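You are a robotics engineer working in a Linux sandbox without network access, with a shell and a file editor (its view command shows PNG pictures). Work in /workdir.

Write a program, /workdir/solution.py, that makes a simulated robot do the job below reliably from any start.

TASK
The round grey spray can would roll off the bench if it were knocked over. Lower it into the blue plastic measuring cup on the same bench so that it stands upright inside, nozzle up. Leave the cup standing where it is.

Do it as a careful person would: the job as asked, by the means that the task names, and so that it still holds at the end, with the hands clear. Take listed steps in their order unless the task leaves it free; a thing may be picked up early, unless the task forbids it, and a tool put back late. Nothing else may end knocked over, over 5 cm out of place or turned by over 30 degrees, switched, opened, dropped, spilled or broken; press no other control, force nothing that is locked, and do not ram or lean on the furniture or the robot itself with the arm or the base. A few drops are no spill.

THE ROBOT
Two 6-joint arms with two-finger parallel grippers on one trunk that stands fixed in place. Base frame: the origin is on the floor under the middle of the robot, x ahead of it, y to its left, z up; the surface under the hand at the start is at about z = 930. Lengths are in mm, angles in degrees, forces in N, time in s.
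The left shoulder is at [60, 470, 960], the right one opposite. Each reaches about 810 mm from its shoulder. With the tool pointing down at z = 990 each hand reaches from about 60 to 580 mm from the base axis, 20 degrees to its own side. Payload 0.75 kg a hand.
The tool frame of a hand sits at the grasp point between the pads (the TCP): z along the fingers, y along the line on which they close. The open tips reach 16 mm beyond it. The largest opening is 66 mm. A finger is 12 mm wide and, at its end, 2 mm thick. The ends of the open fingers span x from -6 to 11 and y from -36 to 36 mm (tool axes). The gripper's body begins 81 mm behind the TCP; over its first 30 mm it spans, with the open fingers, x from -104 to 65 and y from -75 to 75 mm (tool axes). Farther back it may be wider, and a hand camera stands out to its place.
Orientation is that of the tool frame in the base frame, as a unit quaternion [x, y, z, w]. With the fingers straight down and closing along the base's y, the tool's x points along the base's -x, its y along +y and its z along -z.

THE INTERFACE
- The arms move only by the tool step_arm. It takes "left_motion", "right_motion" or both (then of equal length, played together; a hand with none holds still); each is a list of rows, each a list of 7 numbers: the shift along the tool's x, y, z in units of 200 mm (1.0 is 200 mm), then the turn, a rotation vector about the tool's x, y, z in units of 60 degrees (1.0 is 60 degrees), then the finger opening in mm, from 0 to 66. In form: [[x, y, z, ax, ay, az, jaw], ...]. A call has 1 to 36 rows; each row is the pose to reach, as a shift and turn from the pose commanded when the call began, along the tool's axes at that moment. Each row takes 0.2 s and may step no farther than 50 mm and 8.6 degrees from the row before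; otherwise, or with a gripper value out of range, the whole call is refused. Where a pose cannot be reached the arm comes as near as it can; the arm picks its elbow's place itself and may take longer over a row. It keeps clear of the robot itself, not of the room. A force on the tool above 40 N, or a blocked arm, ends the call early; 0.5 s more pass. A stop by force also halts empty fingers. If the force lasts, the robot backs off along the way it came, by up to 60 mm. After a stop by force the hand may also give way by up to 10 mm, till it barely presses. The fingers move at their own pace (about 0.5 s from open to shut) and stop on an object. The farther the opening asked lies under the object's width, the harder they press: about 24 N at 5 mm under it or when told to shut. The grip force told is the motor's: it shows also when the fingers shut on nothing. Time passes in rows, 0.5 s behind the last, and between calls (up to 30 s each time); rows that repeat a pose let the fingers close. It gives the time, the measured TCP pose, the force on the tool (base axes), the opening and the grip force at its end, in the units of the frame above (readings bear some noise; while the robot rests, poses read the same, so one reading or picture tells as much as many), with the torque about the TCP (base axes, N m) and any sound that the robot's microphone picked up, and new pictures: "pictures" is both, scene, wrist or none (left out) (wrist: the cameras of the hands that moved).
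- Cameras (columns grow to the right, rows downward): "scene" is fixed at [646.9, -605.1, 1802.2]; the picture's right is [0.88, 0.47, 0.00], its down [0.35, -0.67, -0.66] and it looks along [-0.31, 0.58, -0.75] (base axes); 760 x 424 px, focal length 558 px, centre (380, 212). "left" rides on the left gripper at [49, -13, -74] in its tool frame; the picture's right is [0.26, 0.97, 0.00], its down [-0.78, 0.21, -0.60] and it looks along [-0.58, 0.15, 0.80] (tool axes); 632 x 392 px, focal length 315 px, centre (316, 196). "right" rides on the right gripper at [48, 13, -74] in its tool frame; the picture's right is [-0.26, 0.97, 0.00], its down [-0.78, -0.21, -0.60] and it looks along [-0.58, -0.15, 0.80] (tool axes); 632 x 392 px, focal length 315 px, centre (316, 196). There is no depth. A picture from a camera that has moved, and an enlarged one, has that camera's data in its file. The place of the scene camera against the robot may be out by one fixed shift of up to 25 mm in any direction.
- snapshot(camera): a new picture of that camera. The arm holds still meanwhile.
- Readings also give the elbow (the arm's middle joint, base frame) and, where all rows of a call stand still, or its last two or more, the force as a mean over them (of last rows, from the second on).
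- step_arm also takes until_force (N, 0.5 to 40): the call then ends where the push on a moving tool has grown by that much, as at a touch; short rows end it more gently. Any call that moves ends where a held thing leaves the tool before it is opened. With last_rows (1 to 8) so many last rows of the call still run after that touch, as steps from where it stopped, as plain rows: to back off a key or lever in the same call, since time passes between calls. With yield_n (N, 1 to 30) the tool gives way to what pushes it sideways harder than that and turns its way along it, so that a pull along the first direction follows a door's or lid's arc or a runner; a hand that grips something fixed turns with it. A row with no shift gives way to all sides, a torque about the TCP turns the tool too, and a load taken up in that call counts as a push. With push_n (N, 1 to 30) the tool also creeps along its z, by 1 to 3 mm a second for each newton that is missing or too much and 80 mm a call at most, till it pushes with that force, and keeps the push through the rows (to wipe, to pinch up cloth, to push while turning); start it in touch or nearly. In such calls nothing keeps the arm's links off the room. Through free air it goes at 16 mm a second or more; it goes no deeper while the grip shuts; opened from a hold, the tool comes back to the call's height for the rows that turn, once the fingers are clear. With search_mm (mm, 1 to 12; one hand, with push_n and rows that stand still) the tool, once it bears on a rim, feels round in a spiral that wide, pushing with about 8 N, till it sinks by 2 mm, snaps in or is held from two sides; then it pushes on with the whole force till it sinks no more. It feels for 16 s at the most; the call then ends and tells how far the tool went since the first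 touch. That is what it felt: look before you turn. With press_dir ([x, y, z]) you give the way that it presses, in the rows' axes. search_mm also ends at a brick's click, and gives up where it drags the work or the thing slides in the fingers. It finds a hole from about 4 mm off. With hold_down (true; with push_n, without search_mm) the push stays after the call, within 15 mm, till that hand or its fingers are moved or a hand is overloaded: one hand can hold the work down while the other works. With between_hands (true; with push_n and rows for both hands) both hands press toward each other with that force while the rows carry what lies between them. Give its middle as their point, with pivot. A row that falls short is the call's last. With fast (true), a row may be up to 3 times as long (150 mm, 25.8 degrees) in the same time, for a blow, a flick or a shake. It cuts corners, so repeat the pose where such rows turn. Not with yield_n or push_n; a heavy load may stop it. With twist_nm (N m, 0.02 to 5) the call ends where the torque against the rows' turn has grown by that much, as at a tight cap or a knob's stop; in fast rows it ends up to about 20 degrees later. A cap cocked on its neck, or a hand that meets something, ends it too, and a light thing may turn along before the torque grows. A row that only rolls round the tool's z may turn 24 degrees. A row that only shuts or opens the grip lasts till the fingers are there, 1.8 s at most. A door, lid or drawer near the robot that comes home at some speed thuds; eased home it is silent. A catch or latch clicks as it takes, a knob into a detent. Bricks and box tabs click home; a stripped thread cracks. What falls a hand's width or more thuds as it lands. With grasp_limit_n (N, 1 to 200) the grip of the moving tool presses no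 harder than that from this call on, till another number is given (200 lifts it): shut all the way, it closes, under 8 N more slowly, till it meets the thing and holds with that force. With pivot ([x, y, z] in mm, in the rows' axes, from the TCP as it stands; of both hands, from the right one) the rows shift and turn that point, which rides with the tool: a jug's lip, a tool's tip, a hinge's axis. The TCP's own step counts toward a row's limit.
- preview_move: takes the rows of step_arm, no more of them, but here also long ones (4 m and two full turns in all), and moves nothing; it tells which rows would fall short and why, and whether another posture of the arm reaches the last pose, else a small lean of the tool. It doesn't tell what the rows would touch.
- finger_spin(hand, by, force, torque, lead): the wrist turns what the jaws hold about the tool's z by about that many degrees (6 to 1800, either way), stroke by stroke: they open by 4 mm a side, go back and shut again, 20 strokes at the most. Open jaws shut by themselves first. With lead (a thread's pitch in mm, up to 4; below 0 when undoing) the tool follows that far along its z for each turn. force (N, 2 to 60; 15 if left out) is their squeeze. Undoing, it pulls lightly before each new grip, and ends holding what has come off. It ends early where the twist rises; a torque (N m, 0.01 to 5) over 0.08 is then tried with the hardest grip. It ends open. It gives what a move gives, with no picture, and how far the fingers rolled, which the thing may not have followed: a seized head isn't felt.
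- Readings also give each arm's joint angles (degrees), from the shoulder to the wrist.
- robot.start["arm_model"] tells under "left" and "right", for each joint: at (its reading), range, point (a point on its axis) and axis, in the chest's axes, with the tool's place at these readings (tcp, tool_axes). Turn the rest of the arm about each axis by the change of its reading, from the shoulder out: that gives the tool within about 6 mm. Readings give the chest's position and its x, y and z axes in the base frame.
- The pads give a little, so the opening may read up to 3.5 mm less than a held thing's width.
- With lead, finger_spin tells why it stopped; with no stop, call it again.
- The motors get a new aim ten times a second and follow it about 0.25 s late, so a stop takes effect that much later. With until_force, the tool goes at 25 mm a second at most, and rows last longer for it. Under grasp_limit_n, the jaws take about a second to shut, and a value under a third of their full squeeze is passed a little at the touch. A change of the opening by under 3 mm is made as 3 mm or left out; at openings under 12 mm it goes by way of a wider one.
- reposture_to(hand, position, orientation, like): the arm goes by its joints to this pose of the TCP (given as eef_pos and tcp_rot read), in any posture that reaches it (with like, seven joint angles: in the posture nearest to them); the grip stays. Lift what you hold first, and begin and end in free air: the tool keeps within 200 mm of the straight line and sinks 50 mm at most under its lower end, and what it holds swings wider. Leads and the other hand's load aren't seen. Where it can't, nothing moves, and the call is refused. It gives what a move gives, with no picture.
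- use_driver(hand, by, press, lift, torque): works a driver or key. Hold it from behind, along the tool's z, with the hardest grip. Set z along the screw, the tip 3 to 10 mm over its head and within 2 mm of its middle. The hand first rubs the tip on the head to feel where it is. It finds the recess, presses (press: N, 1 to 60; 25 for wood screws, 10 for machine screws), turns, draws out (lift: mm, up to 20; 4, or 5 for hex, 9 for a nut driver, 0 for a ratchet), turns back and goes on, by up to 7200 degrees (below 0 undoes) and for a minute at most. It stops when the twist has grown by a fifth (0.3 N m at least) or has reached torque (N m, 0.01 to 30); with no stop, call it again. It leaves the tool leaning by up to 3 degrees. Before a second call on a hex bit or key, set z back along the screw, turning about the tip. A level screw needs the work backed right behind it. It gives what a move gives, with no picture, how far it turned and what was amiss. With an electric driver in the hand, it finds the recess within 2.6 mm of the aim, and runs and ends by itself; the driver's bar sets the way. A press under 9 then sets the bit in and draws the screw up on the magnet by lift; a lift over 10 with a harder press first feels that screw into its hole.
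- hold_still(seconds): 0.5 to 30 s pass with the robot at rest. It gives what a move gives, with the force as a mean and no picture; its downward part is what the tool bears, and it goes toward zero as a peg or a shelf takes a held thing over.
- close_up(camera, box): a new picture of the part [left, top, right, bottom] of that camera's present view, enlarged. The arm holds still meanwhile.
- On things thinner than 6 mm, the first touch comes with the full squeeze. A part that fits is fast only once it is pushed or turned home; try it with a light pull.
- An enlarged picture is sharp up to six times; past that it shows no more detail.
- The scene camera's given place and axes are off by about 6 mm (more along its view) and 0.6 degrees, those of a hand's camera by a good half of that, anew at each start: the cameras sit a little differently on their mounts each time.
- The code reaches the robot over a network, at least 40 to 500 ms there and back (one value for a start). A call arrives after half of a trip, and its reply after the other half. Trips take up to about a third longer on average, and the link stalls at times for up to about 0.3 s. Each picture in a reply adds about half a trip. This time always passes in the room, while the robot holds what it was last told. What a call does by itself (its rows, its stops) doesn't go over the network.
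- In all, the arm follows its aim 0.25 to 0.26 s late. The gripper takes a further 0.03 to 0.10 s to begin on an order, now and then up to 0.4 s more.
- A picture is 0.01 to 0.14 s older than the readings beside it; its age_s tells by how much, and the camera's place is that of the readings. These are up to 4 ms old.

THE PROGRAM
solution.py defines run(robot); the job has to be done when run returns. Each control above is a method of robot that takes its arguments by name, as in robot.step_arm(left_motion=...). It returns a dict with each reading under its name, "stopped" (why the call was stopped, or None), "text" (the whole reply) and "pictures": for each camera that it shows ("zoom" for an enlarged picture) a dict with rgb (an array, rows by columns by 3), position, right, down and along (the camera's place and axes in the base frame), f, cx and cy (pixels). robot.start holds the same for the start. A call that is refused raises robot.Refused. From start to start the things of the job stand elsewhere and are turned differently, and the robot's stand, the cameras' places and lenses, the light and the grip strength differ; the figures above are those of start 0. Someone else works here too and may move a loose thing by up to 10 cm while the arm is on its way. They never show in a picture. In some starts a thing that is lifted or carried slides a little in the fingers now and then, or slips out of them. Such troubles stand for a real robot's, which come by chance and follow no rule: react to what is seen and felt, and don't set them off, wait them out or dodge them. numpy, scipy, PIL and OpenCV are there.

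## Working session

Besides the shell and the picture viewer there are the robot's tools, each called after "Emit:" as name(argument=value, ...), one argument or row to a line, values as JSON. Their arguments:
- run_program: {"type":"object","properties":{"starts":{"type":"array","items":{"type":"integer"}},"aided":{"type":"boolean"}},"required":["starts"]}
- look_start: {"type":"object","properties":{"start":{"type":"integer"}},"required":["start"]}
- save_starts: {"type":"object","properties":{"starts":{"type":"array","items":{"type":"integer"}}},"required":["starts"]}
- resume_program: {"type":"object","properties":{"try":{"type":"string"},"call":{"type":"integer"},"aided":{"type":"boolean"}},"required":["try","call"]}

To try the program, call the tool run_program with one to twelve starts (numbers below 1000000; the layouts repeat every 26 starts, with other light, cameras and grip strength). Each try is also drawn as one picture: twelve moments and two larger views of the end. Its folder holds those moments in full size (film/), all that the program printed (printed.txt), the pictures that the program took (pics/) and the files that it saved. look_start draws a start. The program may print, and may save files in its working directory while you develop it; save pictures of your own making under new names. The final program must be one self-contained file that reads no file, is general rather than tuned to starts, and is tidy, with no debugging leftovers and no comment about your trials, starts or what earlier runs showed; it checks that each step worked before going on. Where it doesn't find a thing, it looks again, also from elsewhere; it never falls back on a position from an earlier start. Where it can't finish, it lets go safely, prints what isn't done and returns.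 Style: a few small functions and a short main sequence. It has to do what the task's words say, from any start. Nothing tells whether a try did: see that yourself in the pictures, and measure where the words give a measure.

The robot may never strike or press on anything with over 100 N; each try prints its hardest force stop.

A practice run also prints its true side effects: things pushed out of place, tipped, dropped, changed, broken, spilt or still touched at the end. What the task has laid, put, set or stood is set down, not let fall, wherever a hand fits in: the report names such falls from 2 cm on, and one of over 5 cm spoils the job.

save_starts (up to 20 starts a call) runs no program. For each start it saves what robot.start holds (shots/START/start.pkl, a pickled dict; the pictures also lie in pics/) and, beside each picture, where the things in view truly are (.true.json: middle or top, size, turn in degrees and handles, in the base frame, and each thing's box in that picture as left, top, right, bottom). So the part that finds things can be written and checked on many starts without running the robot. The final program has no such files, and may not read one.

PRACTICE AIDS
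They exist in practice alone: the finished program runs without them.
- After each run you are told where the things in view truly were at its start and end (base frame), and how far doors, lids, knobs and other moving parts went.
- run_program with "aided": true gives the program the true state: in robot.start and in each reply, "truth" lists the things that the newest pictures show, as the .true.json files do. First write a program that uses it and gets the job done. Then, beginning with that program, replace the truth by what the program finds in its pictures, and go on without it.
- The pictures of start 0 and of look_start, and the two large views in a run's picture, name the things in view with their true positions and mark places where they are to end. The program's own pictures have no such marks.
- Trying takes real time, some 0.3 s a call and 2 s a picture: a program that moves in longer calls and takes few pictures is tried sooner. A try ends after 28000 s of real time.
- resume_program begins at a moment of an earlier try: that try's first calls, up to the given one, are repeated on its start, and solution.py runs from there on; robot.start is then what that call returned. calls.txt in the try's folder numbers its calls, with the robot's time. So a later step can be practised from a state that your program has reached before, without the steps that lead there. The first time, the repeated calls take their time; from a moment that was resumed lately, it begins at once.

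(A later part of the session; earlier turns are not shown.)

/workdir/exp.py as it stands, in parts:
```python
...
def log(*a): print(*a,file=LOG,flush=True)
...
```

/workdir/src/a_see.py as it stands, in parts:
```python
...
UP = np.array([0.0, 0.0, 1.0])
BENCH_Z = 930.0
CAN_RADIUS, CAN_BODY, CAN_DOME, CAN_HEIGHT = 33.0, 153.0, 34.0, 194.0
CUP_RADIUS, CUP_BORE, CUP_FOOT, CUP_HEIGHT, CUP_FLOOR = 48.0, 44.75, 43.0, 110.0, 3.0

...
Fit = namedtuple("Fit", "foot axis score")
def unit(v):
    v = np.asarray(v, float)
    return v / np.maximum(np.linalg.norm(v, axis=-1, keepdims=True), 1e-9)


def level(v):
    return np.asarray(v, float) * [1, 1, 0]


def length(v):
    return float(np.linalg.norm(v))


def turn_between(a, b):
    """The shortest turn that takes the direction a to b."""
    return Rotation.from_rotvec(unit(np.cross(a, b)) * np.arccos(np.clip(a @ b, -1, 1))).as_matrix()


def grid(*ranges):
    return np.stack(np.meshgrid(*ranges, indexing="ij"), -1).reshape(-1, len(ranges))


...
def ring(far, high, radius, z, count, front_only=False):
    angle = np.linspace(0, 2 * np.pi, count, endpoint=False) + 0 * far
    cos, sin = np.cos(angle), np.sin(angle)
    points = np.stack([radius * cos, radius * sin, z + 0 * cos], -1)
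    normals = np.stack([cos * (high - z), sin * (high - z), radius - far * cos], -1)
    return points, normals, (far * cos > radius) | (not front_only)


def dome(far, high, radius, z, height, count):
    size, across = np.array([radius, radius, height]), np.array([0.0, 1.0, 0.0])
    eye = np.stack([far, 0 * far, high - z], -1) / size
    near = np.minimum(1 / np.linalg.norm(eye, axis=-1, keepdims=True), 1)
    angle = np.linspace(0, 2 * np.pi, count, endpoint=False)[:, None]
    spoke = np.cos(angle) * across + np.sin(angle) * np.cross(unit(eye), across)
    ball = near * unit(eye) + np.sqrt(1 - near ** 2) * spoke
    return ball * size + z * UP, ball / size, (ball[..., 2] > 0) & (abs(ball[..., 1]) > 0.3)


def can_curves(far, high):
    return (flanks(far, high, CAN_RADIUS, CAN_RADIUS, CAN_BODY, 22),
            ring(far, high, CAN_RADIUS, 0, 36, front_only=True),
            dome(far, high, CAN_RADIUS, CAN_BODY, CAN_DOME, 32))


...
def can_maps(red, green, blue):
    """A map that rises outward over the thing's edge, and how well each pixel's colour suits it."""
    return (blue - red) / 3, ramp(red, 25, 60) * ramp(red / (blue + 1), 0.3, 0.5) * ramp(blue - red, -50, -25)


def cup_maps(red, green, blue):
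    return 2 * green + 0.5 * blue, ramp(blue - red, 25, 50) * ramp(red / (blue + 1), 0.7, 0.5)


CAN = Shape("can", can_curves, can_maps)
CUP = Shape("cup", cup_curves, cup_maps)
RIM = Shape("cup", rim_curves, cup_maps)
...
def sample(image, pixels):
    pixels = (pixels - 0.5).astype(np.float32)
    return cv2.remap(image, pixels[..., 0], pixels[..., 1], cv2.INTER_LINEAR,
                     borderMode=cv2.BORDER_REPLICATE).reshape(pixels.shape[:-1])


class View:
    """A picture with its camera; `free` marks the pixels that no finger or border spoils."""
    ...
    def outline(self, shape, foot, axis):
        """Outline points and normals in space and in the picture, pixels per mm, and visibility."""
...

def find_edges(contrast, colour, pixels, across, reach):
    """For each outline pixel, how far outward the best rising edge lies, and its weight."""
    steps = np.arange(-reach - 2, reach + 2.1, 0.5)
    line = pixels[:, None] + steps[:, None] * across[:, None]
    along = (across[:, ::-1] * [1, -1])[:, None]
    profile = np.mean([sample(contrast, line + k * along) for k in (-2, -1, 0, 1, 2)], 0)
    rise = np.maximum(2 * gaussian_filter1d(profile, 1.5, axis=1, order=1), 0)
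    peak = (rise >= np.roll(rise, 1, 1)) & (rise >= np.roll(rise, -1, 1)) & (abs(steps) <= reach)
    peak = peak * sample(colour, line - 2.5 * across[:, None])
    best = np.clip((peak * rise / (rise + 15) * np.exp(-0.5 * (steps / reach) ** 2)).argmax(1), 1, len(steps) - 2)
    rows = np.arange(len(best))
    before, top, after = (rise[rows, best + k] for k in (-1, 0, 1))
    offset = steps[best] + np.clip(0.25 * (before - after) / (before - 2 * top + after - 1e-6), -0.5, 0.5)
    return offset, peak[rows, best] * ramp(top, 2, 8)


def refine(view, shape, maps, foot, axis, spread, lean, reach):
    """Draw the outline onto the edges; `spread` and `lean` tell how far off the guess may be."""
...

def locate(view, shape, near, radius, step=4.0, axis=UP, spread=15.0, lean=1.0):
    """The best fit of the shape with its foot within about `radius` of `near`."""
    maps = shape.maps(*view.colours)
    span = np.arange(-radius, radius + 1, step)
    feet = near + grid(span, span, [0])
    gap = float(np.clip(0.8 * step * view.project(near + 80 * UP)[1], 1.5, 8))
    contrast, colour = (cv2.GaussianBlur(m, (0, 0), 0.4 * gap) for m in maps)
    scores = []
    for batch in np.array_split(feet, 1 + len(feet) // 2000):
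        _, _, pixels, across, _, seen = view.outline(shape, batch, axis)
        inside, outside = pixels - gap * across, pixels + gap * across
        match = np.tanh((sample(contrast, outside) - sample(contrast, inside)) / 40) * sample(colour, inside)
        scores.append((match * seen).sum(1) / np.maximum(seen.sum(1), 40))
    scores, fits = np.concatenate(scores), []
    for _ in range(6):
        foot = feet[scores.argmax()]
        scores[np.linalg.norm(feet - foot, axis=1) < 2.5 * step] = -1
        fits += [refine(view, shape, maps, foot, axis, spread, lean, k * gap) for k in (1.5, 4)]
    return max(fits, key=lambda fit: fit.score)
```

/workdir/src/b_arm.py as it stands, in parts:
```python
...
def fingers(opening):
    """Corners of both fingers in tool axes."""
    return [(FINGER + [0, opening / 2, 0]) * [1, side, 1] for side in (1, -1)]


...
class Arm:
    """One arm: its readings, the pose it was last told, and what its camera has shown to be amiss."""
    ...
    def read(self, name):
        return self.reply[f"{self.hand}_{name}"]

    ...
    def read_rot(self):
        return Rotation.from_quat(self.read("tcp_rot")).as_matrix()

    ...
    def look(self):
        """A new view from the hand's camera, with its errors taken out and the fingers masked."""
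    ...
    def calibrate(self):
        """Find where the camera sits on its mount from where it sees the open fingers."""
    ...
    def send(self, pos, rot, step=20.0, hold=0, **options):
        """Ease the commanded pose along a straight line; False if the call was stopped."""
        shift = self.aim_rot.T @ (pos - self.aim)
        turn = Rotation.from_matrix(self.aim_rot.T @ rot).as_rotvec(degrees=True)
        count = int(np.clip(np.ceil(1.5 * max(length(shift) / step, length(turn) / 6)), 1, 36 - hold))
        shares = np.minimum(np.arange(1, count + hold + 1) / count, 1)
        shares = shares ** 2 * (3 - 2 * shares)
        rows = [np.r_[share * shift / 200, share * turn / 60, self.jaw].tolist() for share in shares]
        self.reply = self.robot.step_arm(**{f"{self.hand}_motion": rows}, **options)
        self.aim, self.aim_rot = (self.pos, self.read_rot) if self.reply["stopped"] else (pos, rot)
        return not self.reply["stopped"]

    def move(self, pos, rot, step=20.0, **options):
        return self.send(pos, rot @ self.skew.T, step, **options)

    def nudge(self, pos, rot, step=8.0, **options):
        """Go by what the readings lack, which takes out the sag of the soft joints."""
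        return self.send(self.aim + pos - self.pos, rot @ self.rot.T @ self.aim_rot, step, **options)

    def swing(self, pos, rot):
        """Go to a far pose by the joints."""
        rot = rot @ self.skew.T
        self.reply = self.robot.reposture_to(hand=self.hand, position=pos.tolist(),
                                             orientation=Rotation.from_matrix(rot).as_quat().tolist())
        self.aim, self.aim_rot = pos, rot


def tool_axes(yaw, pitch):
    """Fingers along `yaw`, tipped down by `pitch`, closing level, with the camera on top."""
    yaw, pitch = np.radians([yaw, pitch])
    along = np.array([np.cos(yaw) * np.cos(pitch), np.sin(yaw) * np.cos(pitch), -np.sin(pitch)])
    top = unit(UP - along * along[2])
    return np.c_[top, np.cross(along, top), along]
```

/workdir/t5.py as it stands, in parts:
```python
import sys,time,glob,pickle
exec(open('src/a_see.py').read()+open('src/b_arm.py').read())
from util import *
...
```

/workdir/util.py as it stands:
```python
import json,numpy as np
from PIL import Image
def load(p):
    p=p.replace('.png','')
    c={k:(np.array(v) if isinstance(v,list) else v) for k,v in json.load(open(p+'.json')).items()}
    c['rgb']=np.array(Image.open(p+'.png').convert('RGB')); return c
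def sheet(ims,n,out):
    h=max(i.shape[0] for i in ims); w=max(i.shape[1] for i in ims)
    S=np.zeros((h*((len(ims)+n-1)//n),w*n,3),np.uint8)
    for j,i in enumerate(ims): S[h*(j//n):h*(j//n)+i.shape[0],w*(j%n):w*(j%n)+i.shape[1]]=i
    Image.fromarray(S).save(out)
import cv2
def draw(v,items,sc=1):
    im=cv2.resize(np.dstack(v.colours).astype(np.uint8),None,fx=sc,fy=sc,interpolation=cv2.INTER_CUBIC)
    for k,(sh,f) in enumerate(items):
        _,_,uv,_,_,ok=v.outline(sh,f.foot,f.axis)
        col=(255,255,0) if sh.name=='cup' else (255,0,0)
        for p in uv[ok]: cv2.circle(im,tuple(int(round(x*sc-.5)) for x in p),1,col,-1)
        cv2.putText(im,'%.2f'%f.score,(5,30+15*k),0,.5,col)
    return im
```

View /workdir/pics/m.png

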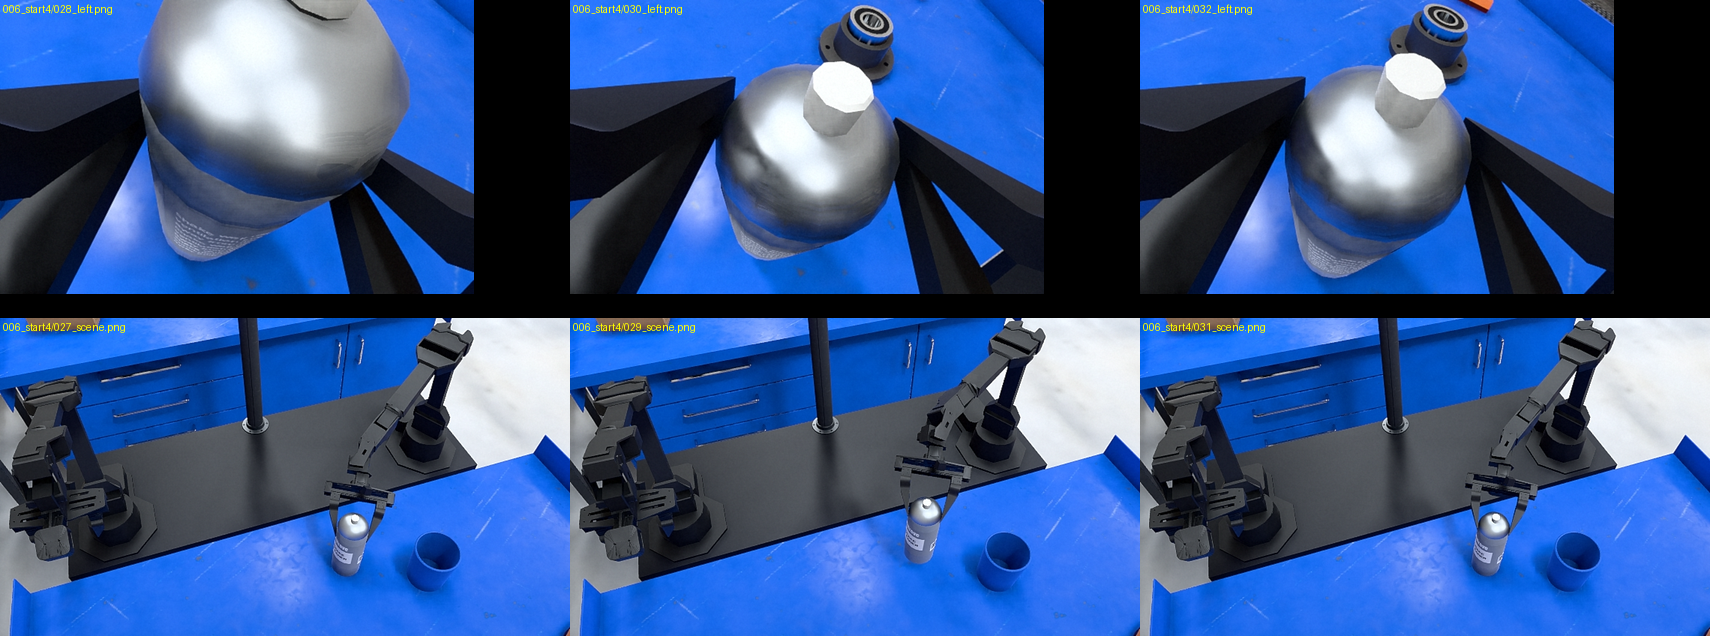

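```bash
cd /workdir; python - <<'E'
s=open('src/a_see.py').read()
i=s.index('def locate(')
s=s[:i]+'''def search(view, shape, feet, step, axis=UP, spread=15.0, lean=1.0):
    """The best fit of the shape, starting from the likeliest of `feet`, which lie `step` apart."""
    maps = shape.maps(*view.colours)
    gap = float(np.clip(0.8 * step * view.focal / length(feet.mean(0) + 80 * UP - view.eye), 1.5, 8))
    contrast, colour = (cv2.GaussianBlur(m, (0, 0), 0.4 * gap) for m in maps)
    scores = []
    for batch in np.array_split(feet, 1 + len(feet) // 2000):
        _, _, pixels, across, _, seen = view.outline(shape, batch, axis)
        inside, outside = pixels - gap * across, pixels + gap * across
        match = np.tanh((sample(contrast, outside) - sample(contrast, inside)) / 30) * sample(colour, inside)
        scores.append((match * seen).sum(1) / np.maximum(seen.sum(1), 40))
    scores, fits = np.concatenate(scores), []
    for _ in range(6):
        foot = feet[scores.argmax()]
        scores[np.linalg.norm(feet - foot, axis=1) < 2.5 * step] = -1
        for reach in (1.5 * gap, 4 * gap):
            fit = refine(view, shape, maps, foot, axis, spread, lean, reach)
            strayed = length((fit.foot - foot) / (np.asarray(spread) + step)) ** 2 + (angle(fit.axis, axis) / (lean + 1)) ** 2
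            fits.append(fit._replace(score=fit.score - 0.02 * strayed))
    return max(fits, key=lambda fit: fit.score)


def locate(view, shape, near, radius, step=5.0, **options):
    """The best fit of the shape standing within about `radius` of `near`."""
    span = np.arange(-radius, radius + 1, step)
    return search(view, shape, near + grid(span, span, [0]), step, **options)
'''
s=s.replace('''def turn_between(a, b):
    """The shortest turn that takes the direction a to b."""
    return Rotation.from_rotvec(unit(np.cross(a, b)) * np.arccos(np.clip(a @ b, -1, 1))).as_matrix()
''','''def angle(a, b):
    return float(np.degrees(np.arctan2(length(np.cross(a, b)), a @ b)))


def turn_between(a, b):
    """The shortest turn that takes the direction a to b."""
    return Rotation.from_rotvec(unit(np.cross(a, b)) * angle(a, b), degrees=True).as_matrix()
''')
s=s.replace('''    angle = np.linspace(0, 2 * np.pi, count, endpoint=False) + 0 * far
    cos, sin = np.cos(angle), np.sin(angle)''','''    around = np.linspace(0, 2 * np.pi, count, endpoint=False) + 0 * far
    cos, sin = np.cos(around), np.sin(around)''').replace('''    angle = np.linspace(0, 2 * np.pi, count, endpoint=False)[:, None]
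    spoke = np.cos(angle) * across + np.sin(angle) *''','''    around = np.linspace(0, 2 * np.pi, count, endpoint=False)[:, None]
    spoke = np.cos(around) * across + np.sin(around) *''')
s=s.replace('''

def find_edges(''','''
    def hide(self, shape, fit):
        """Mask a thing that stands in front of what is sought."""
        hull = cv2.convexHull(np.int32(np.clip(self.outline(shape, fit.foot, fit.axis)[2], -4000, 4000)))
        cv2.fillPoly(self.free, [hull], 0)
        cv2.polylines(self.free, [hull], True, 0, 6)


def find_edges(''')
open('src/a_see.py','w').write(s)

s=open('src/b_arm.py').read()
i=s.index('\n\ndef tool_axes')
s=s[:i]+'''
    def grip(self, jaw):
        self.jaw = jaw
        self.send(self.aim, self.aim_rot, hold=2)

    def facing(self, place, stance):
        """Tool axes for a side grasp at `place`: fingers closing level, the camera on top."""
        way = place - self.shoulder
        yaw, pitch = np.arctan2(way[1], way[0]) + np.radians(stance.swerve) * self.side, np.radians(stance.pitch)
        along = np.array([np.cos(yaw) * np.cos(pitch), np.sin(yaw) * np.cos(pitch), -np.sin(pitch)])
        top = unit(UP - along * along[2])
        return np.c_[top, np.cross(along, top), along]

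    def headroom(self, pos, rot):
        """How much higher than `pos` the tool can be told to go."""
        wrist = pos - HAND_LENGTH * rot[:, 2] - self.shoulder
        return np.sqrt(max(WRIST_REACH ** 2 - length(level(wrist)) ** 2, 0)) - wrist[2]

    def plumb(self, fit):
        """Take a standing thing's axis as the true vertical; gives its foot after that correction."""
        turn = turn_between(fit.axis, UP)
        self.skew = self.read_rot.T @ turn @ self.rot
        return self.pos + turn @ (fit.foot - self.pos)
'''
s=s.replace('''        shift = self.aim_rot.T @ (pos - self.aim)
''','''        pos = pos + np.clip(self.headroom(pos, rot), -SAG, 0) * UP
        shift = self.aim_rot.T @ (pos - self.aim)
''')
s=s.replace('''    def swing(self, pos, rot):
        """Go to a far pose by the joints."""''','''    def swing(self, pos, rot, like):
        """Go to a far pose by the joints, in the posture nearest to `like`."""''').replace('position=pos.tolist(),\n','position=pos.tolist(), like=like,\n')
open('src/b_arm.py','w').write(s)
s=open('src/a_see.py').read()
s=s.replace('''
Shape = ''','''FINGERTIPS = np.array([4.8, 0.0, 12.3])     # midway between the tips, in tool axes
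JAW_OPEN = 66.0
HAND_LENGTH, WRIST_REACH = 200.0, 600.0     # wrist to TCP; shoulder to wrist, nearly stretched
SAG = 45.0                                  # how far the loaded hand trails its command in a lift
GRIP_HEIGHT, GRIP_DEPTH = 125.0, 13.0       # fingertips above the can's foot, and past its axis
WORK_CENTRE = np.array([500.0, 0.0, BENCH_Z])

Stance = namedtuple("Stance", "pitch swerve")   # the hand's tilt, and its turn out of the arm's plane
Shape = ''')
open('src/a_see.py','w').write(s)
E
cat > src/c_task.py <<'E'


# ---------------------------------------------------------------- steps of the job

class Trouble(Exception):
    """A step did not work out."""


def heading(rot):
    return unit(level(rot[:, 2]))


def viewpoint(arm, place, stance):
    """A pose, clear above everything, from which the hand's camera sees a thing between the fingers."""
    rot = arm.facing(place, stance)
    pos = level(place) + (BENCH_Z + 290) * UP - 115 * heading(rot)
    while arm.headroom(pos, rot) < 0:
        pos = pos - 5 * unit(level(pos - arm.shoulder))
    return pos, rot


def unpark(arm, place, stance):
    arm.send(level(arm.aim) + (BENCH_Z + 300) * UP, arm.aim_rot, step=40)
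    roll = float(np.sign(stance.swerve))
    arm.swing(*viewpoint(arm, place, stance), like=[60, 0, 0, 90, -50 * roll, 45, -120 * roll])
    arm.calibrate()


def park(arm):
    start = arm.robot.start
    pos = level(start[f"{arm.hand}_eef_pos"]) + (BENCH_Z + 300) * UP
    rot = Rotation.from_quat(start[f"{arm.hand}_tcp_rot"]).as_matrix()
    arm.swing(pos, rot @ arm.skew, like=start[f"{arm.hand}_joint angles"])


def inspect(arm, shape, place, stance):
    """Look at a standing thing from close by; gives its foot as this arm sees it."""
    for _ in range(3):
        arm.move(*viewpoint(arm, place, stance), step=40, hold=1)
        fit = locate(arm.look(), shape, place, 150, lean=4)
        if fit.score < 0.45:
            break
        seen = arm.plumb(fit)
        if length(level(seen - place)) < 45:
            return seen
        place = seen
    raise Trouble(f"the {shape.name} is not where it was seen")


def take(arm, can, stance):
    """Steer the open fingers round the can by sight, in ever shorter steps, and shut them."""
    rot = arm.facing(can, stance)
    ahead = heading(rot)
    for short, above in ((85, 70), (55, 15), (36, 0), (22, 0), (13, 0), (6, 0), (-3, 0), (-GRIP_DEPTH, 0)):
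        for _ in range(4):
            goal = can + (GRIP_HEIGHT + above) * UP - short * ahead - rot @ FINGERTIPS
            if above:
                arm.move(goal, rot, step=25)
            else:
                arm.nudge(goal, rot, step=6)
            fit = locate(arm.look(), CAN, can, 18, step=3, spread=(10, 10, 3), lean=2)
            if fit.score < 0.4 or length(fit.foot - can) > 20:
                raise Trouble("the can has moved")
            can = arm.plumb(fit) if short > 20 else fit.foot + GRIP_HEIGHT * (fit.axis - UP)
            aside = (can - arm.pos - arm.rot @ FINGERTIPS) @ rot[:, 1]
            if short < 0 or abs(aside) < 1 + (short / 15) ** 2:
                break
    arm.grip(0.0)
    if not 58 < arm.read("gripper_width") < JAW_OPEN:
        raise Trouble("the fingers did not close on the can")
    arm.held = Fit(arm.rot.T @ (can - arm.pos), arm.rot.T @ UP, 1.0)
    return can


def watch(arm):
    """See how the can sits in the fingers now; gives it, and the view with it masked."""
    view = arm.look()
    foot, axis = arm.pos + arm.rot @ arm.held.foot, arm.rot @ arm.held.axis
    can = search(view, CAN, foot + np.arange(-48, 13, 3)[:, None] * axis, 3, axis, spread=8, lean=3)
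    if arm.read("gripper_width") < 50:
        arm.held = None
        raise Trouble("the can slipped out of the fingers")
    if can.score < 0.3:
        can = Fit(foot, axis, 0.0)
    arm.held = Fit(arm.rot.T @ (can.foot - arm.pos), arm.rot.T @ can.axis, can.score)
    view.hide(CAN, can)
    return can, view


def holding_pose(arm, foot, stance):
    """The tool pose that has the held can upright with its foot at `foot`."""
    rot = arm.facing(foot, stance)
    rot = turn_between(rot @ arm.held.axis, UP) @ rot
    return foot - rot @ arm.held.foot, rot


def carry(arm, foot, stance, step=15.0):
    arm.nudge(*holding_pose(arm, foot, stance), step=step)
    return watch(arm)


def lift(arm, can, height, stance):
    """Raise the can's foot to `height`, drawing it in where the arm would not reach so high."""
    arm.move(*holding_pose(arm, can + (SAG + 15) * UP, stance), step=15)
    watch(arm)
    foot = level(can) + height * UP
    for _ in range(20):
        pos, rot = holding_pose(arm, foot, stance)
        if arm.headroom(pos, rot) < SAG:
            foot = foot - 5 * heading(rot)
    return carry(arm, foot, stance, step=20)[0]


def lower_into(arm, cup, stance):
    for height in (CUP_HEIGHT + 35, CUP_HEIGHT + 25, CUP_HEIGHT + 15, CUP_HEIGHT + 8, CUP_HEIGHT - 15, 55, 20):
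        for _ in range(4):
            can, view = carry(arm, cup + height * UP, stance)
            rim = locate(view, RIM, cup, 30, step=2, spread=(10, 10, 2), lean=0.3)
            if rim.score > 0.4:
                cup = level(rim.foot) + cup[2] * UP
            if length(level(can.foot - cup)) < 3 + max(0, height - CUP_HEIGHT - 8) * 0.3 and abs(can.foot[2] - cup[2] - height) < 8:
                break
    return cup


def set_down(arm, foot, stance):
    """Lower the can till the hand no longer follows its command, then let go and rise off it."""
    pos, rot = holding_pose(arm, foot, stance)
    for press in range(3, 30, 5):
        arm.send(level(arm.aim) + (pos[2] - press) * UP, arm.aim_rot, step=6)
        if arm.pos[2] - arm.aim[2] > 1.5:
            break
    arm.grip(JAW_OPEN)
    arm.held = None
    arm.send(arm.aim + 90 * UP, arm.aim_rot, step=12)


def run(robot):
    view = View(robot.start["pictures"]["scene"])
    can, cup = (locate(view, shape, WORK_CENTRE, 380, spread=(20, 20, 3), lean=0.5).foot for shape in (CAN, CUP))
    arm = min((Arm(robot, hand) for hand in ("left", "right")), key=lambda a: max(length(can - a.shoulder) - 30, length(cup - a.shoulder)))
    stance = Stance(23, 18)
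    unpark(arm, cup, stance)
    cup = inspect(arm, CUP, cup, stance)
    can = take(arm, inspect(arm, CAN, can, stance), stance)
    lift(arm, can, cup[2] + CUP_HEIGHT + 35, stance)
    cup = lower_into(arm, cup, stance)
    set_down(arm, cup + CUP_FLOOR * UP, stance)
    arm.move(*viewpoint(arm, cup, stance))
    arm.look()
    park(arm)
E
cat > src/dev.py <<'E'


# ---- development wrapper
import pickle as _pk
np.set_printoptions(precision=1,suppress=True,linewidth=220)
_LOG=open('log.txt','w')
def _log(*a): print(*a,file=_LOG,flush=True)
def _tr(r): return ' '.join(f"{[int(v) for v in t['centre']]}/{t['tilt']}" for t in r.get('truth',[]) if t['name'] in('brake cleaner can','mixing cup'))
def _wrapm(name):
    f=getattr(Arm,name)
    def g(a,*x,**k):
        try: return f(a,*x,**k)
        finally:
            r=a.reply
            _log(' ',name,a.hand[0],r['clock'],a.pos,'lag',a.pos-a.aim,'F',np.round(a.read('wrist_force')).astype(int),'w',a.read('gripper_width'),r['stopped'] or '',_tr(r),*[f'{k}:{v}' for k,v in r.items() if 'sound' in k or 'short' in k or 'hear' in k])
    setattr(Arm,name,g)
for _n in('send','swing'): _wrapm(_n)
_search=search; _cnt=[0]
def search(view,shape,feet,step,axis=UP,**k):
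    f=_search(view,shape,feet,step,axis,**k); _cnt[0]+=1
    im=np.dstack(view.colours).astype(np.uint8)
    _pk.dump(dict(png=cv2.imencode('.png',im)[1],free=cv2.imencode('.png',view.free.astype(np.uint8))[1],eye=view.eye,axes=view.axes,focal=view.focal,centre=view.centre,shape=shape.curves.__name__,feet=feet.astype(np.float32) if len(feet)<5000 else None,step=step,axis=axis,k=k,fit=tuple(f)),open('v%03d.pkl'%_cnt[0],'wb'))
    _log('      see',_cnt[0],shape.curves.__name__[:-7],'%.2f'%f.score,f.foot,'tilt %.1f'%angle(f.axis,UP))
    return f
def _wrapf(name):
    f=globals()[name]
    def g(*x,**k):
        _log(name,*[getattr(v,'hand',None) or getattr(v,'name',None) or v for v in x if isinstance(v,(Arm,np.ndarray,Stance,Shape))])
        try: return f(*x,**k)
        except Exception as e: _log('EXC in',name,repr(e)); raise
    globals()[name]=g
for _n in 'unpark park inspect take lift lower_into set_down survey recover confirm travel stand_up shift_can'.split():
    if _n in globals(): _wrapf(_n)
E
cat > build.sh <<'E'
cd /workdir; cat src/a_see.py src/b_arm.py src/c_task.py > clean.py
if [ "$1" = dev ]; then cat clean.py src/dev.py > solution.py; else cp clean.py solution.py; fi
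python -c "import clean"
E
sh build.sh dev
```

```text
(no output)
```

Emit:
run_program(
  starts=[8,9],
  aided=true,
)

```text
start 8: the program ran to its end; ended at 78 s after 60 calls; force stops 0; side effects: none; picture: runs/007_start8/film.png
truly, at the start (base frame, mm): brake cleaner can middle [456.0, 61.0, 1027.0], turned -97.0 degrees; mixing cup middle [587.0, 186.0, 985.0], turned 47.0 degrees; spare hub bearing middle [550.0, -326.0, 980.0], slid to 0.0 (shut 0.0, open 16.0); wheel hub middle [550.0, -326.0, 956.0], turned -70.0 degrees
truly, at the end (base frame, mm): brake cleaner can middle [587.0, 184.0, 1031.0], turned -86.0 degrees; mixing cup middle [587.0, 186.0, 985.0], turned 47.0 degrees; spare hub bearing middle [550.0, -326.0, 980.0], slid to 0.0 (shut 0.0, open 16.0); wheel hub middle [550.0, -326.0, 956.0], turned -70.0 degrees
truly, parts that move: spare hub bearing slides from 0 (shut) to 16 (open) mm: 0 at the start, 0 to 0 on the way, 0 at the end

start 9: the program ran to its end; ended at 68 s after 62 calls; force stops 0; side effects: none; picture: runs/007_start9/film.png
truly, at the start (base frame, mm): brake cleaner can middle [371.0, -123.0, 1027.0], turned 110.0 degrees; mixing cup middle [404.0, 27.0, 985.0], turned -152.0 degrees; spare hub bearing middle [550.0, -408.0, 980.0], slid to 0.0 (shut 0.0, open 16.0); wheel hub middle [550.0, -408.0, 956.0], turned -70.0 degrees
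truly, at the end (base frame, mm): brake cleaner can middle [398.0, 33.0, 1031.0], turned 136.0 degrees; mixing cup middle [399.0, 30.0, 985.0], turned -151.0 degrees; spare hub bearing middle [550.0, -408.0, 980.0], slid to 0.0 (shut 0.0, open 16.0); wheel hub middle [550.0, -408.0, 956.0], turned -70.0 degrees
truly, parts that move: spare hub bearing slides from 0 (shut) to 16 (open) mm: 0 at the start, 0 to 0 on the way, 0 at the end
```

```bash
cd /workdir; sed -n '1,12p;/^lift/,$p' runs/007_start8/log.txt | sed 's/\[587, 186, 985\]\/0//'
```

```text
      see 1 can 0.89 [461.2  55.1 928.1] tilt 0.6
      see 2 cup 0.69 [590.7 181.6 927. ] tilt 0.2
unpark left [590.7 181.6 927. ] Stance(pitch=23, swerve=18)
  send l 2.5 [ 258.3  242.4 1228.9] lag [-0.6  0.1 -1.1] F [ -9   9 -18] w 66.0  [456, 61, 1027]/0 
  swing l 5.7 [ 482.6  196.  1204. ] lag [  5.   -6.6 -16. ] F [ 11 -12   8] w 66.0  [456, 61, 1027]/0 
inspect left cup [590.7 181.6 927. ] Stance(pitch=23, swerve=18)
  send l 7.3 [ 483.1  196.1 1204. ] lag [  5.5  -6.5 -16. ] F [ 11 -13   8] w 66.0  [456, 61, 1027]/0 
      see 3 cup 0.77 [590.  185.6 936.7] tilt 1.0
inspect left can [461.2  55.1 928.1] Stance(pitch=23, swerve=18)
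  send l 10.1 [ 363.8  103.2 1205.3] lag [  4.2  -5.8 -14.7] F [  7 -15   8] w 66.0  [456, 61, 1027]/0 
      see 4 can 0.93 [454.2  60.1 936.9] tilt 0.5
take left [452.7  61.8 936.2] Stance(pitch=23, swerve=18)
lift left [451.   56.7 934.8] Stance(pitch=23, swerve=18)
  send l 30.9 [ 453.8   51.2 1079.6] lag [  1.3  -5.3 -41.8] F [  0   0 -14] w 63.7  [456, 56, 1046]/4 
      see 13 can 0.66 [447.4  57.5 951.9] tilt 3.7
  send l 34.2 [ 456.7   50.6 1209.7] lag [  6.  -11.3 -40.1] F [ -2   2 -14] w 63.7  [459, 52, 1177]/0 
      see 14 can 0.76 [ 456.1   51.5 1083.6] tilt 0.4
lower_into left [585.2 184.6 934.9] Stance(pitch=23, swerve=18)
  send l 39.4 [ 581.7  193.5 1225.9] lag [  1.4  -2.7 -20.1] F [-16  10 -14] w 63.7  [585, 196, 1193]/2 
      see 15 can 0.45 [ 583.1  190.2 1099.3] tilt 1.6
      see 16 rim 0.73 [581.8 184.2 934.6] tilt 0.0
  send l 41.5 [ 584.5  187.  1215.8] lag [  3.3  -0.5 -10.9] F [3 0 2] w 63.7  [588, 189, 1183]/2 
      see 17 can 0.44 [ 585.4  184.9 1088.9] tilt 1.0
      see 18 rim 0.84 [582.  183.7 934.7] tilt 0.0
  send l 43.2 [ 582.9  185.5 1205.8] lag [  3.5   0.6 -11.9] F [ 3 -3  3] w 63.7  [586, 188, 1173]/1 
      see 19 can 0.44 [ 582.1  184.9 1079.2] tilt 0.1
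      see 20 rim 0.84 [581.2 184.8 936.3] tilt 0.0
  send l 45.0 [ 583.1  184.5 1192.7] lag [  4.5  -0.5 -15.7] F [ 6 -4  4] w 63.7  [586, 188, 1159]/0 
      see 21 can 0.43 [ 581.   184.6 1065.4] tilt 0.7
      see 22 rim 0.81 [581.1 183.1 935.6] tilt 0.0
  send l 46.8 [ 582.5  180.9 1181.4] lag [  5.   -3.7 -21.5] F [ 9 -8  4] w 63.7  [585, 184, 1148]/0 
      see 23 can 0.33 [ 580.3  180.4 1054.9] tilt 0.7
      see 24 rim 0.91 [580.9 183.  936.4] tilt 0.0
  send l 48.4 [ 583.1  181.5 1172.2] lag [  6.4  -6.1 -28.8] F [ 13 -12   4] w 63.7  [586, 185, 1139]/0 
      see 25 can 0.34 [ 581.2  182.4 1046. ] tilt 0.9
      see 26 rim 0.95 [580.8 183.5 940.8] tilt 0.0
  send l 50.5 [ 583.5  183.2 1147.4] lag [  8.3  -7.  -37.5] F [ 19 -16   2] w 63.7  [586, 187, 1114]/0 
      see 27 can 0.24 [ 580.9  182.7 1021.3] tilt 0.8
      see 28 rim 0.95 [581.  182.8 941. ] tilt 0.0
  send l 52.2 [ 582.3  184.  1151.9] lag [  8.8  -6.4 -41.7] F [ 8 -5 -9] w 63.7  [585, 188, 1118]/1 
      see 29 can 0.28 [ 581.   183.7 1025.2] tilt 0.2
      see 30 rim 0.96 [580.9 183.1 940.7] tilt 0.0
  send l 54.7 [ 580.6  185.1 1124.3] lag [  7.7  -4.9 -33.5] F [ 17 -13   0] w 63.7  [585, 190, 1091]/2 
      see 31 can 0.20 [581.1 184.3 998.3] tilt 0.7
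      see 32 rim 0.96 [581.  181.9 940.5] tilt 0.0
  send l 56.4 [ 580.5  186.  1122.9] lag [  6.4  -1.4 -26.6] F [ 13 -10  -1] w 63.7  [584, 191, 1089]/2 
      see 33 can 0.19 [580.4 185.2 996.3] tilt 0.6
      see 34 rim 0.96 [580.9 182.1 940.4] tilt 0.0
  send l 59.0 [ 577.4  185.  1097.9] lag [ 2.1  0.9 -9.8] F [ 3 -3  3] w 63.7  [582, 190, 1064]/3 
      see 35 can 0.15 [579.6 182.3 971.4] tilt 1.9
      see 36 rim 0.96 [580.6 181.1 940.1] tilt 0.0
  send l 60.8 [ 579.4  181.8 1075.4] lag [  0.1   1.  -15.5] F [-8  6 -4] w 63.7  [583, 187, 1041]/0 
      see 37 can 0.09 [577.  182.  948.8] tilt 0.7
      see 38 rim 0.67 [579.2 178.7 936.4] tilt 0.0
  send l 62.4 [ 579.3  180.5 1076.1] lag [ -0.6   2.2 -20.5] F [-12  10  -5] w 63.7  [583, 186, 1042]/0 
      see 39 can 0.10 [577.8 181.1 949.8] tilt 0.5
      see 40 rim 0.90 [578.2 181.5 942.5] tilt 0.1
set_down left [578.2 181.5 937.9] Stance(pitch=23, swerve=18)
  send l 65.5 [ 581.3  178.9 1065.5] lag [1.4 0.6 4.4] F [ 6 -5  9] w 63.7  [585, 185, 1032]/1 
  send l 67.8 [ 581.4  178.6 1066. ] lag [1.5 0.3 4.9] F [ 3 -1  1] w 66.0  [586, 184, 1031]/0 
  send l 70.9 [ 584.8  175.7 1117.3] lag [  4.9  -2.6 -33.8] F [-1  2 -9] w 66.0  [587, 183, 1031]/1 
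  send l 73.8 [ 472.4  199.  1205.5] lag [  7.   -4.6 -14.5] F [ 12 -10   6] w 66.0  [587, 184, 1031]/0 
park left
  swing l 77.4 [ 260.3  241.9 1226.1] lag [ 1.4 -0.4 -3.9] F [-10  10 -19] w 66.0  [587, 184, 1031]/0 
```

```bash
cd /workdir; cat > vw.py <<'E'
import sys,pickle
import clean as S
from util import *
def getview(d,n):
    p=pickle.load(open(f'{d}/v{int(n):03d}.pkl','rb'))
    v=S.View(dict(rgb=cv2.imdecode(p['png'],1),position=p['eye'],right=p['axes'][0],down=p['axes'][1],along=p['axes'][2],f=p['focal'],cx=p['centre'][0],cy=p['centre'][1]))
    v.free=cv2.imdecode(p['free'],0).astype(np.float32)
    sh=[s for s in vars(S).values() if isinstance(s,S.Shape) and s.curves.__name__==p['shape']][0]
    return v,sh,S.Fit(*p['fit']),p
if __name__=='__main__':
    ims=[]
    for a in sys.argv[3:]:
        if not a[0].isdigit() or '_' in a: d='runs/'+a; continue
        it=[]
        for n in a.split('+'): v,sh,f,p=getview(d,n); it.append((v,sh,f))
        im=np.dstack(v.colours).astype(np.uint8)
        for k,(v,sh,f) in enumerate(it):
            _,_,uv,_,_,ok=v.outline(sh,f.foot,f.axis); col=(255,255,0) if sh.name=='cup' else (255,0,0)
            for q in uv[ok]: cv2.circle(im,tuple(int(round(x-.5)) for x in q),1,col,-1)
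            cv2.putText(im,'%s %s %.2f'%(d[5:],a,f.score),(5,18+18*k),0,.55,col)
        s=float(sys.argv[2]); ims.append(cv2.resize(im,None,fx=s,fy=s,interpolation=cv2.INTER_AREA))
    sheet(ims,int(sys.argv[1]),'pics/m.png')
E
python vw.py 3 .9 007_start8 14 17+18 23+24 31+32 39+40 007_start9 $(grep -B1 rim runs/007_start9/log.txt | awk '/see/{print $2}' | sed -n '5,6p' | paste -sd+); sed -n '/^lift/,$p' runs/007_start9/log.txt | cut -c1-150 | grep -v 'see' 
```

```text
lift left [ 370.7 -121.6  927.8] Stance(pitch=23, swerve=18)
  send l 26.4 [ 370.6 -122.1 1080. ] lag [  0.4  -1.1 -34.3] F [ -4  16 -11] w 64.5  [372, -123, 1053]/2 [404, 27, 985]/0
  send l 29.3 [ 359.8 -118.5 1191.4] lag [  5.2 -12.  -43.3] F [ -1   8 -16] w 64.5  [363, -119, 1165]/1 [404, 27, 985]/0
lower_into left [404.6  29.3 930.4] Stance(pitch=23, swerve=18)
  send l 33.5 [ 404.6   28.4 1211.1] lag [  6.2 -12.4 -33.6] F [  9 -20   5] w 64.5  [408, 27, 1183]/1 [404, 27, 985]/0
  send l 35.1 [ 400.8   31.6 1201.5] lag [  8.  -10.6 -33.3] F [ 10 -20   4] w 64.5  [404, 30, 1174]/1 [404, 27, 985]/0
  send l 36.7 [ 398.    30.6 1190.9] lag [  6.6  -9.6 -33.6] F [  9 -20   3] w 64.5  [401, 29, 1163]/1 [404, 27, 985]/0
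  send l 38.3 [ 398.    30.7 1183.7] lag [  5.6  -9.7 -30.4] F [  9 -18   2] w 64.5  [401, 29, 1156]/2 [404, 27, 985]/0
  send l 39.8 [ 397.5   30.4 1172.7] lag [  4.9  -9.7 -31.5] F [ 10 -20   3] w 64.5  [400, 29, 1145]/1 [404, 27, 985]/0
  send l 41.7 [ 398.4   32.8 1152.9] lag [  4.5  -8.1 -29.4] F [ 10 -16   0] w 64.5  [402, 31, 1125]/2 [404, 27, 985]/0
  send l 43.3 [ 398.3   33.6 1143.9] lag [  3.9  -5.1 -24.3] F [  5 -13   2] w 64.5  [401, 31, 1116]/2 [404, 27, 985]/0
  send l 44.8 [ 397.9   34.  1137.8] lag [  2.6  -1.9 -16.3] F [ 3 -6  3] w 64.5  [401, 32, 1109]/3 [404, 27, 985]/0
  send l 46.8 [ 397.5   31.1 1123.8] lag [  0.6  -1.7 -10.3] F [0 3 0] w 64.5  [401, 29, 1095]/3 [404, 27, 985]/0
  send l 49.0 [ 399.    32.9 1079.4] lag [ 0.2  0.7 -8.7] F [ 1 -1  3] w 64.5  [402, 31, 1050]/2 [404, 27, 985]/0
  send l 51.0 [ 401.4   29.7 1060.8] lag [1.5 0.3 9.3] F [ 4 -4 12] w 64.5  [404, 28, 1032]/1 [404, 27, 985]/0
  send l 52.6 [ 402.1   29.3 1060.2] lag [ 3.3 -0.2 26.7] F [ 4 -2 17] w 64.7  [404, 27, 1031]/0 [404, 27, 985]/0
  send l 54.2 [ 402.6   30.6 1054.3] lag [ 5.7  0.1 38.2] F [ 5 -5 23] w 65.0  [405, 28, 1031]/0 [404, 27, 985]/0
  send l 55.9 [ 401.    33.1 1045.9] lag [ 8.7  0.8 41.3] F [ 7 -4 25] w 64.2  [405, 29, 1031]/0 [404, 27, 985]/0
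set_down left [399.6  32.8 933.4] Stance(pitch=23, swerve=18)
  send l 58.0 [ 398.5   35.3 1045.7] lag [ 6.2  3.  22.9] F [ 4  0 14] w 64.0  [403, 31, 1031]/1 [402, 29, 985]/1
  send l 59.2 [ 397.8   34.9 1045.8] lag [ 5.5  2.6 23. ] F [ 6 -1 16] w 65.5  [403, 31, 1031]/1 [402, 29, 985]/1
  send l 62.3 [ 393.9   30.3 1083.8] lag [  1.6  -2.  -29. ] F [  1   2 -10] w 66.0  [399, 29, 1032]/1 [399, 30, 985]/0
  send l 65.3 [ 307.5   91.2 1201.7] lag [  3.1  -6.2 -18.3] F [ 2 -2 -8] w 66.0  [398, 33, 1031]/0 [399, 30, 985]/0
park left
  swing l 67.9 [ 305.8  469.7 1222.2] lag [ 5.4 -0.5 -7.8] F [ -2  -1 -12] w 66.0  [398, 33, 1031]/0 [399, 30, 985]/0
```

View /workdir/pics/m.png

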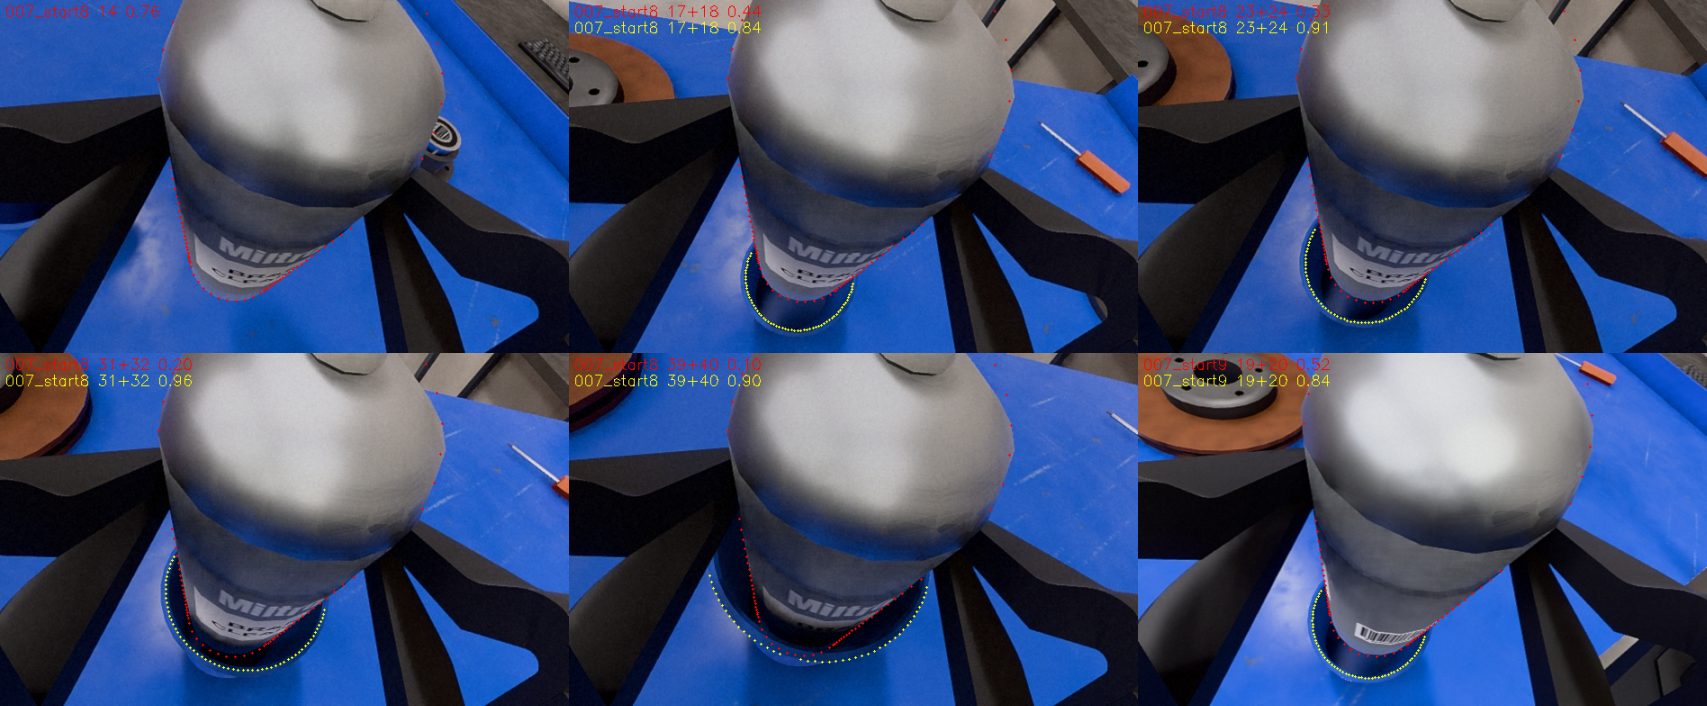

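```bash
cd /workdir; sed -n '/^lower/,/^set_down/p' runs/007_start9/log.txt | grep 'see.*can' | tail -7; cat > t6.py <<'E'
from vw import *; import glob
from clean import *
np.set_printoptions(precision=1,suppress=True,linewidth=200)
D=Shape('can',lambda f,h:(dome(f,h,CAN_RADIUS,CAN_BODY,CAN_DOME,96),),can_maps)
B=Shape('can',lambda f,h:can_curves(f,h)[:2],can_maps)
Z=[];O=[]
for d in('runs/007_start8','runs/007_start9'):
    for n in range(4,15):
        v,sh,f,p=getview(d,n)
        if sh is not CAN: continue
        m=can_maps(*v.colours); g=refine(v,B,m,f.foot,f.axis,5,2,3)
        pts,nr,px,ac,sc,ok=v.outline(D,g.foot,g.axis); o,w=find_edges(*m,px,ac,12); ok&=w>.6
        Z+=list((pts@g.axis)[ok]); O+=list((o/sc)[ok])
Z=np.array(Z);O=np.array(O)
for z in range(153,186,3):
    k=(Z>=z)&(Z<z+3)
    if k.any(): print(z,k.sum(),np.percentile(O[k],[25,50,75]))
fp=[]
for i in range(40):
    v=View(load(f'shots/{i}/pics/000_scene')); T=json.load(open(f'shots/{i}/pics/000_scene.true.json'))['things']; r=[]
    for sh,t in zip((CAN,CUP),T):
        fr=v.free.copy(); f=locate(v,sh,np.r_[t['centre'][:2],930],45,spread=(20,20,3),lean=.5); v.hide(sh,f)
        r+=[f.score,locate(v,sh,WORK_CENTRE,380,spread=(20,20,3),lean=.5).score]; v.free=fr
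    fp.append(r)
fp=np.sort(fp,0)*100; print(fp[:5,0],fp[-5:,1],fp[:5,2],fp[-5:,3])
E
python t6.py
```

```text
      see 29 can 0.32 [ 400.    33.2 1045.4] tilt 0.7
      see 31 can 0.23 [ 400.4   30.  1037.8] tilt 1.3
      see 33 can 0.11 [399.   37.  953.6] tilt 1.4
      see 35 can 0.07 [401.8  35.6 932.7] tilt 1.3
      see 37 can 0.08 [412.9  27.9 980.1] tilt 2.3
      see 39 can 0.09 [403.7  28.1 962. ] tilt 0.9
      see 41 can 0.15 [401.3  36.1 942.9] tilt 2.8
153 26 [-0.6 -0.5 -0.3]
156 32 [-0.5 -0.2 -0. ]
159 42 [-0.7 -0.4 -0.2]
162 53 [-1.  -0.7 -0.4]
165 51 [-1.1 -0.8 -0.5]
168 44 [-0.7 -0.5 -0.2]
171 40 [-0.7 -0.4 -0.1]
174 41 [-1.  -0.8 -0.6]
177 12 [-2.  -1.6 -1.3]
180 6 [-3.1 -3.  -2.8]
[56.1 58.7 69.3 70.  70.1] [29.9 30.7 32.9 33.3 42.1] [49.8 53.5 56.5 57.1 57.5] [48.2 53.5 53.6 56.4 68.9]
```

```bash
cd /workdir; sed -i 's/= 33.0, 153.0, 34.0, 194.0/= 32.8, 154.0, 30.2, 194.0/; s/43.0, 110.0, 3.0/43.0, 110.0, 4.0/' src/a_see.py; sh build.sh dev; cat > t7.py <<'E'
from vw import *; import glob
from clean import *
from multiprocessing import Pool
np.set_printoptions(precision=0,suppress=True,linewidth=200)
col=lambda r,g,b: cup_maps(r,g,b)[1]
er=lambda m,k: cv2.erode(cv2.GaussianBlur(m,(0,0),.8),np.ones((k,k)))
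V={'half':lambda r,g,b:(g+.25*b,col(r,g,b)),
 'log':lambda r,g,b:(100*np.log(g+.25*b+20),col(r,g,b)),
 'log_er':lambda r,g,b:(130*np.log(g+.25*b+20),er(col(r,g,b),5)),
 'logrg_er':lambda r,g,b:(100*np.log(g+.5*r+20),er(col(r,g,b),5))}
def job(k):
    sh=Shape('cup',cup_curves,V[k]); fp=[]
    for i in range(40):
        v=View(load(f'shots/{i}/pics/000_scene')); t=json.load(open(f'shots/{i}/pics/000_scene.true.json'))['things'][1]
        f=locate(v,sh,np.r_[t['centre'][:2],930],45,spread=(20,20,3),lean=.5); v.hide(sh,f)
        g=locate(v,sh,WORK_CENTRE,380,spread=(20,20,3),lean=.5)
        fp.append([f.score*100,g.score*100,i,*g.foot[:2]])
    fp=np.array(fp); return f'{k} true {np.sort(fp[:,0])[[0,1,2,3,4,20]]} false '+' '.join(map(str,fp[np.argsort(fp[:,1])[-4:],1:]))
for r in Pool(2).map(job,V): print(r)
E
OMP_NUM_THREADS=1 python t7.py
```

```text
half true [52. 53. 54. 55. 56. 76.] false [ 30.  17. 476.  34.] [ 31.  14. 278. -59.] [ 35.   5. 490. 134.] [ 56.  18. 464.  52.]
log true [46. 47. 48. 49. 51. 73.] false [  26.   29.  520. -143.] [  27.   16.  587. -382.] [ 28.   5. 490. 134.] [ 37.  18. 464.  52.]
log_er true [46. 48. 49. 49. 54. 73.] false [ 25.  19. 545.  76.] [ 26.   5. 501. 136.] [ 27.  34. 638. 142.] [ 48.  18. 464.  52.]
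logrg_er true [45. 46. 46. 49. 54. 74.] false [ 29.  32. 634. 108.] [ 32.  10. 342. 108.] [ 37.  13. 291. 173.] [ 51.  18. 464.  52.]
```

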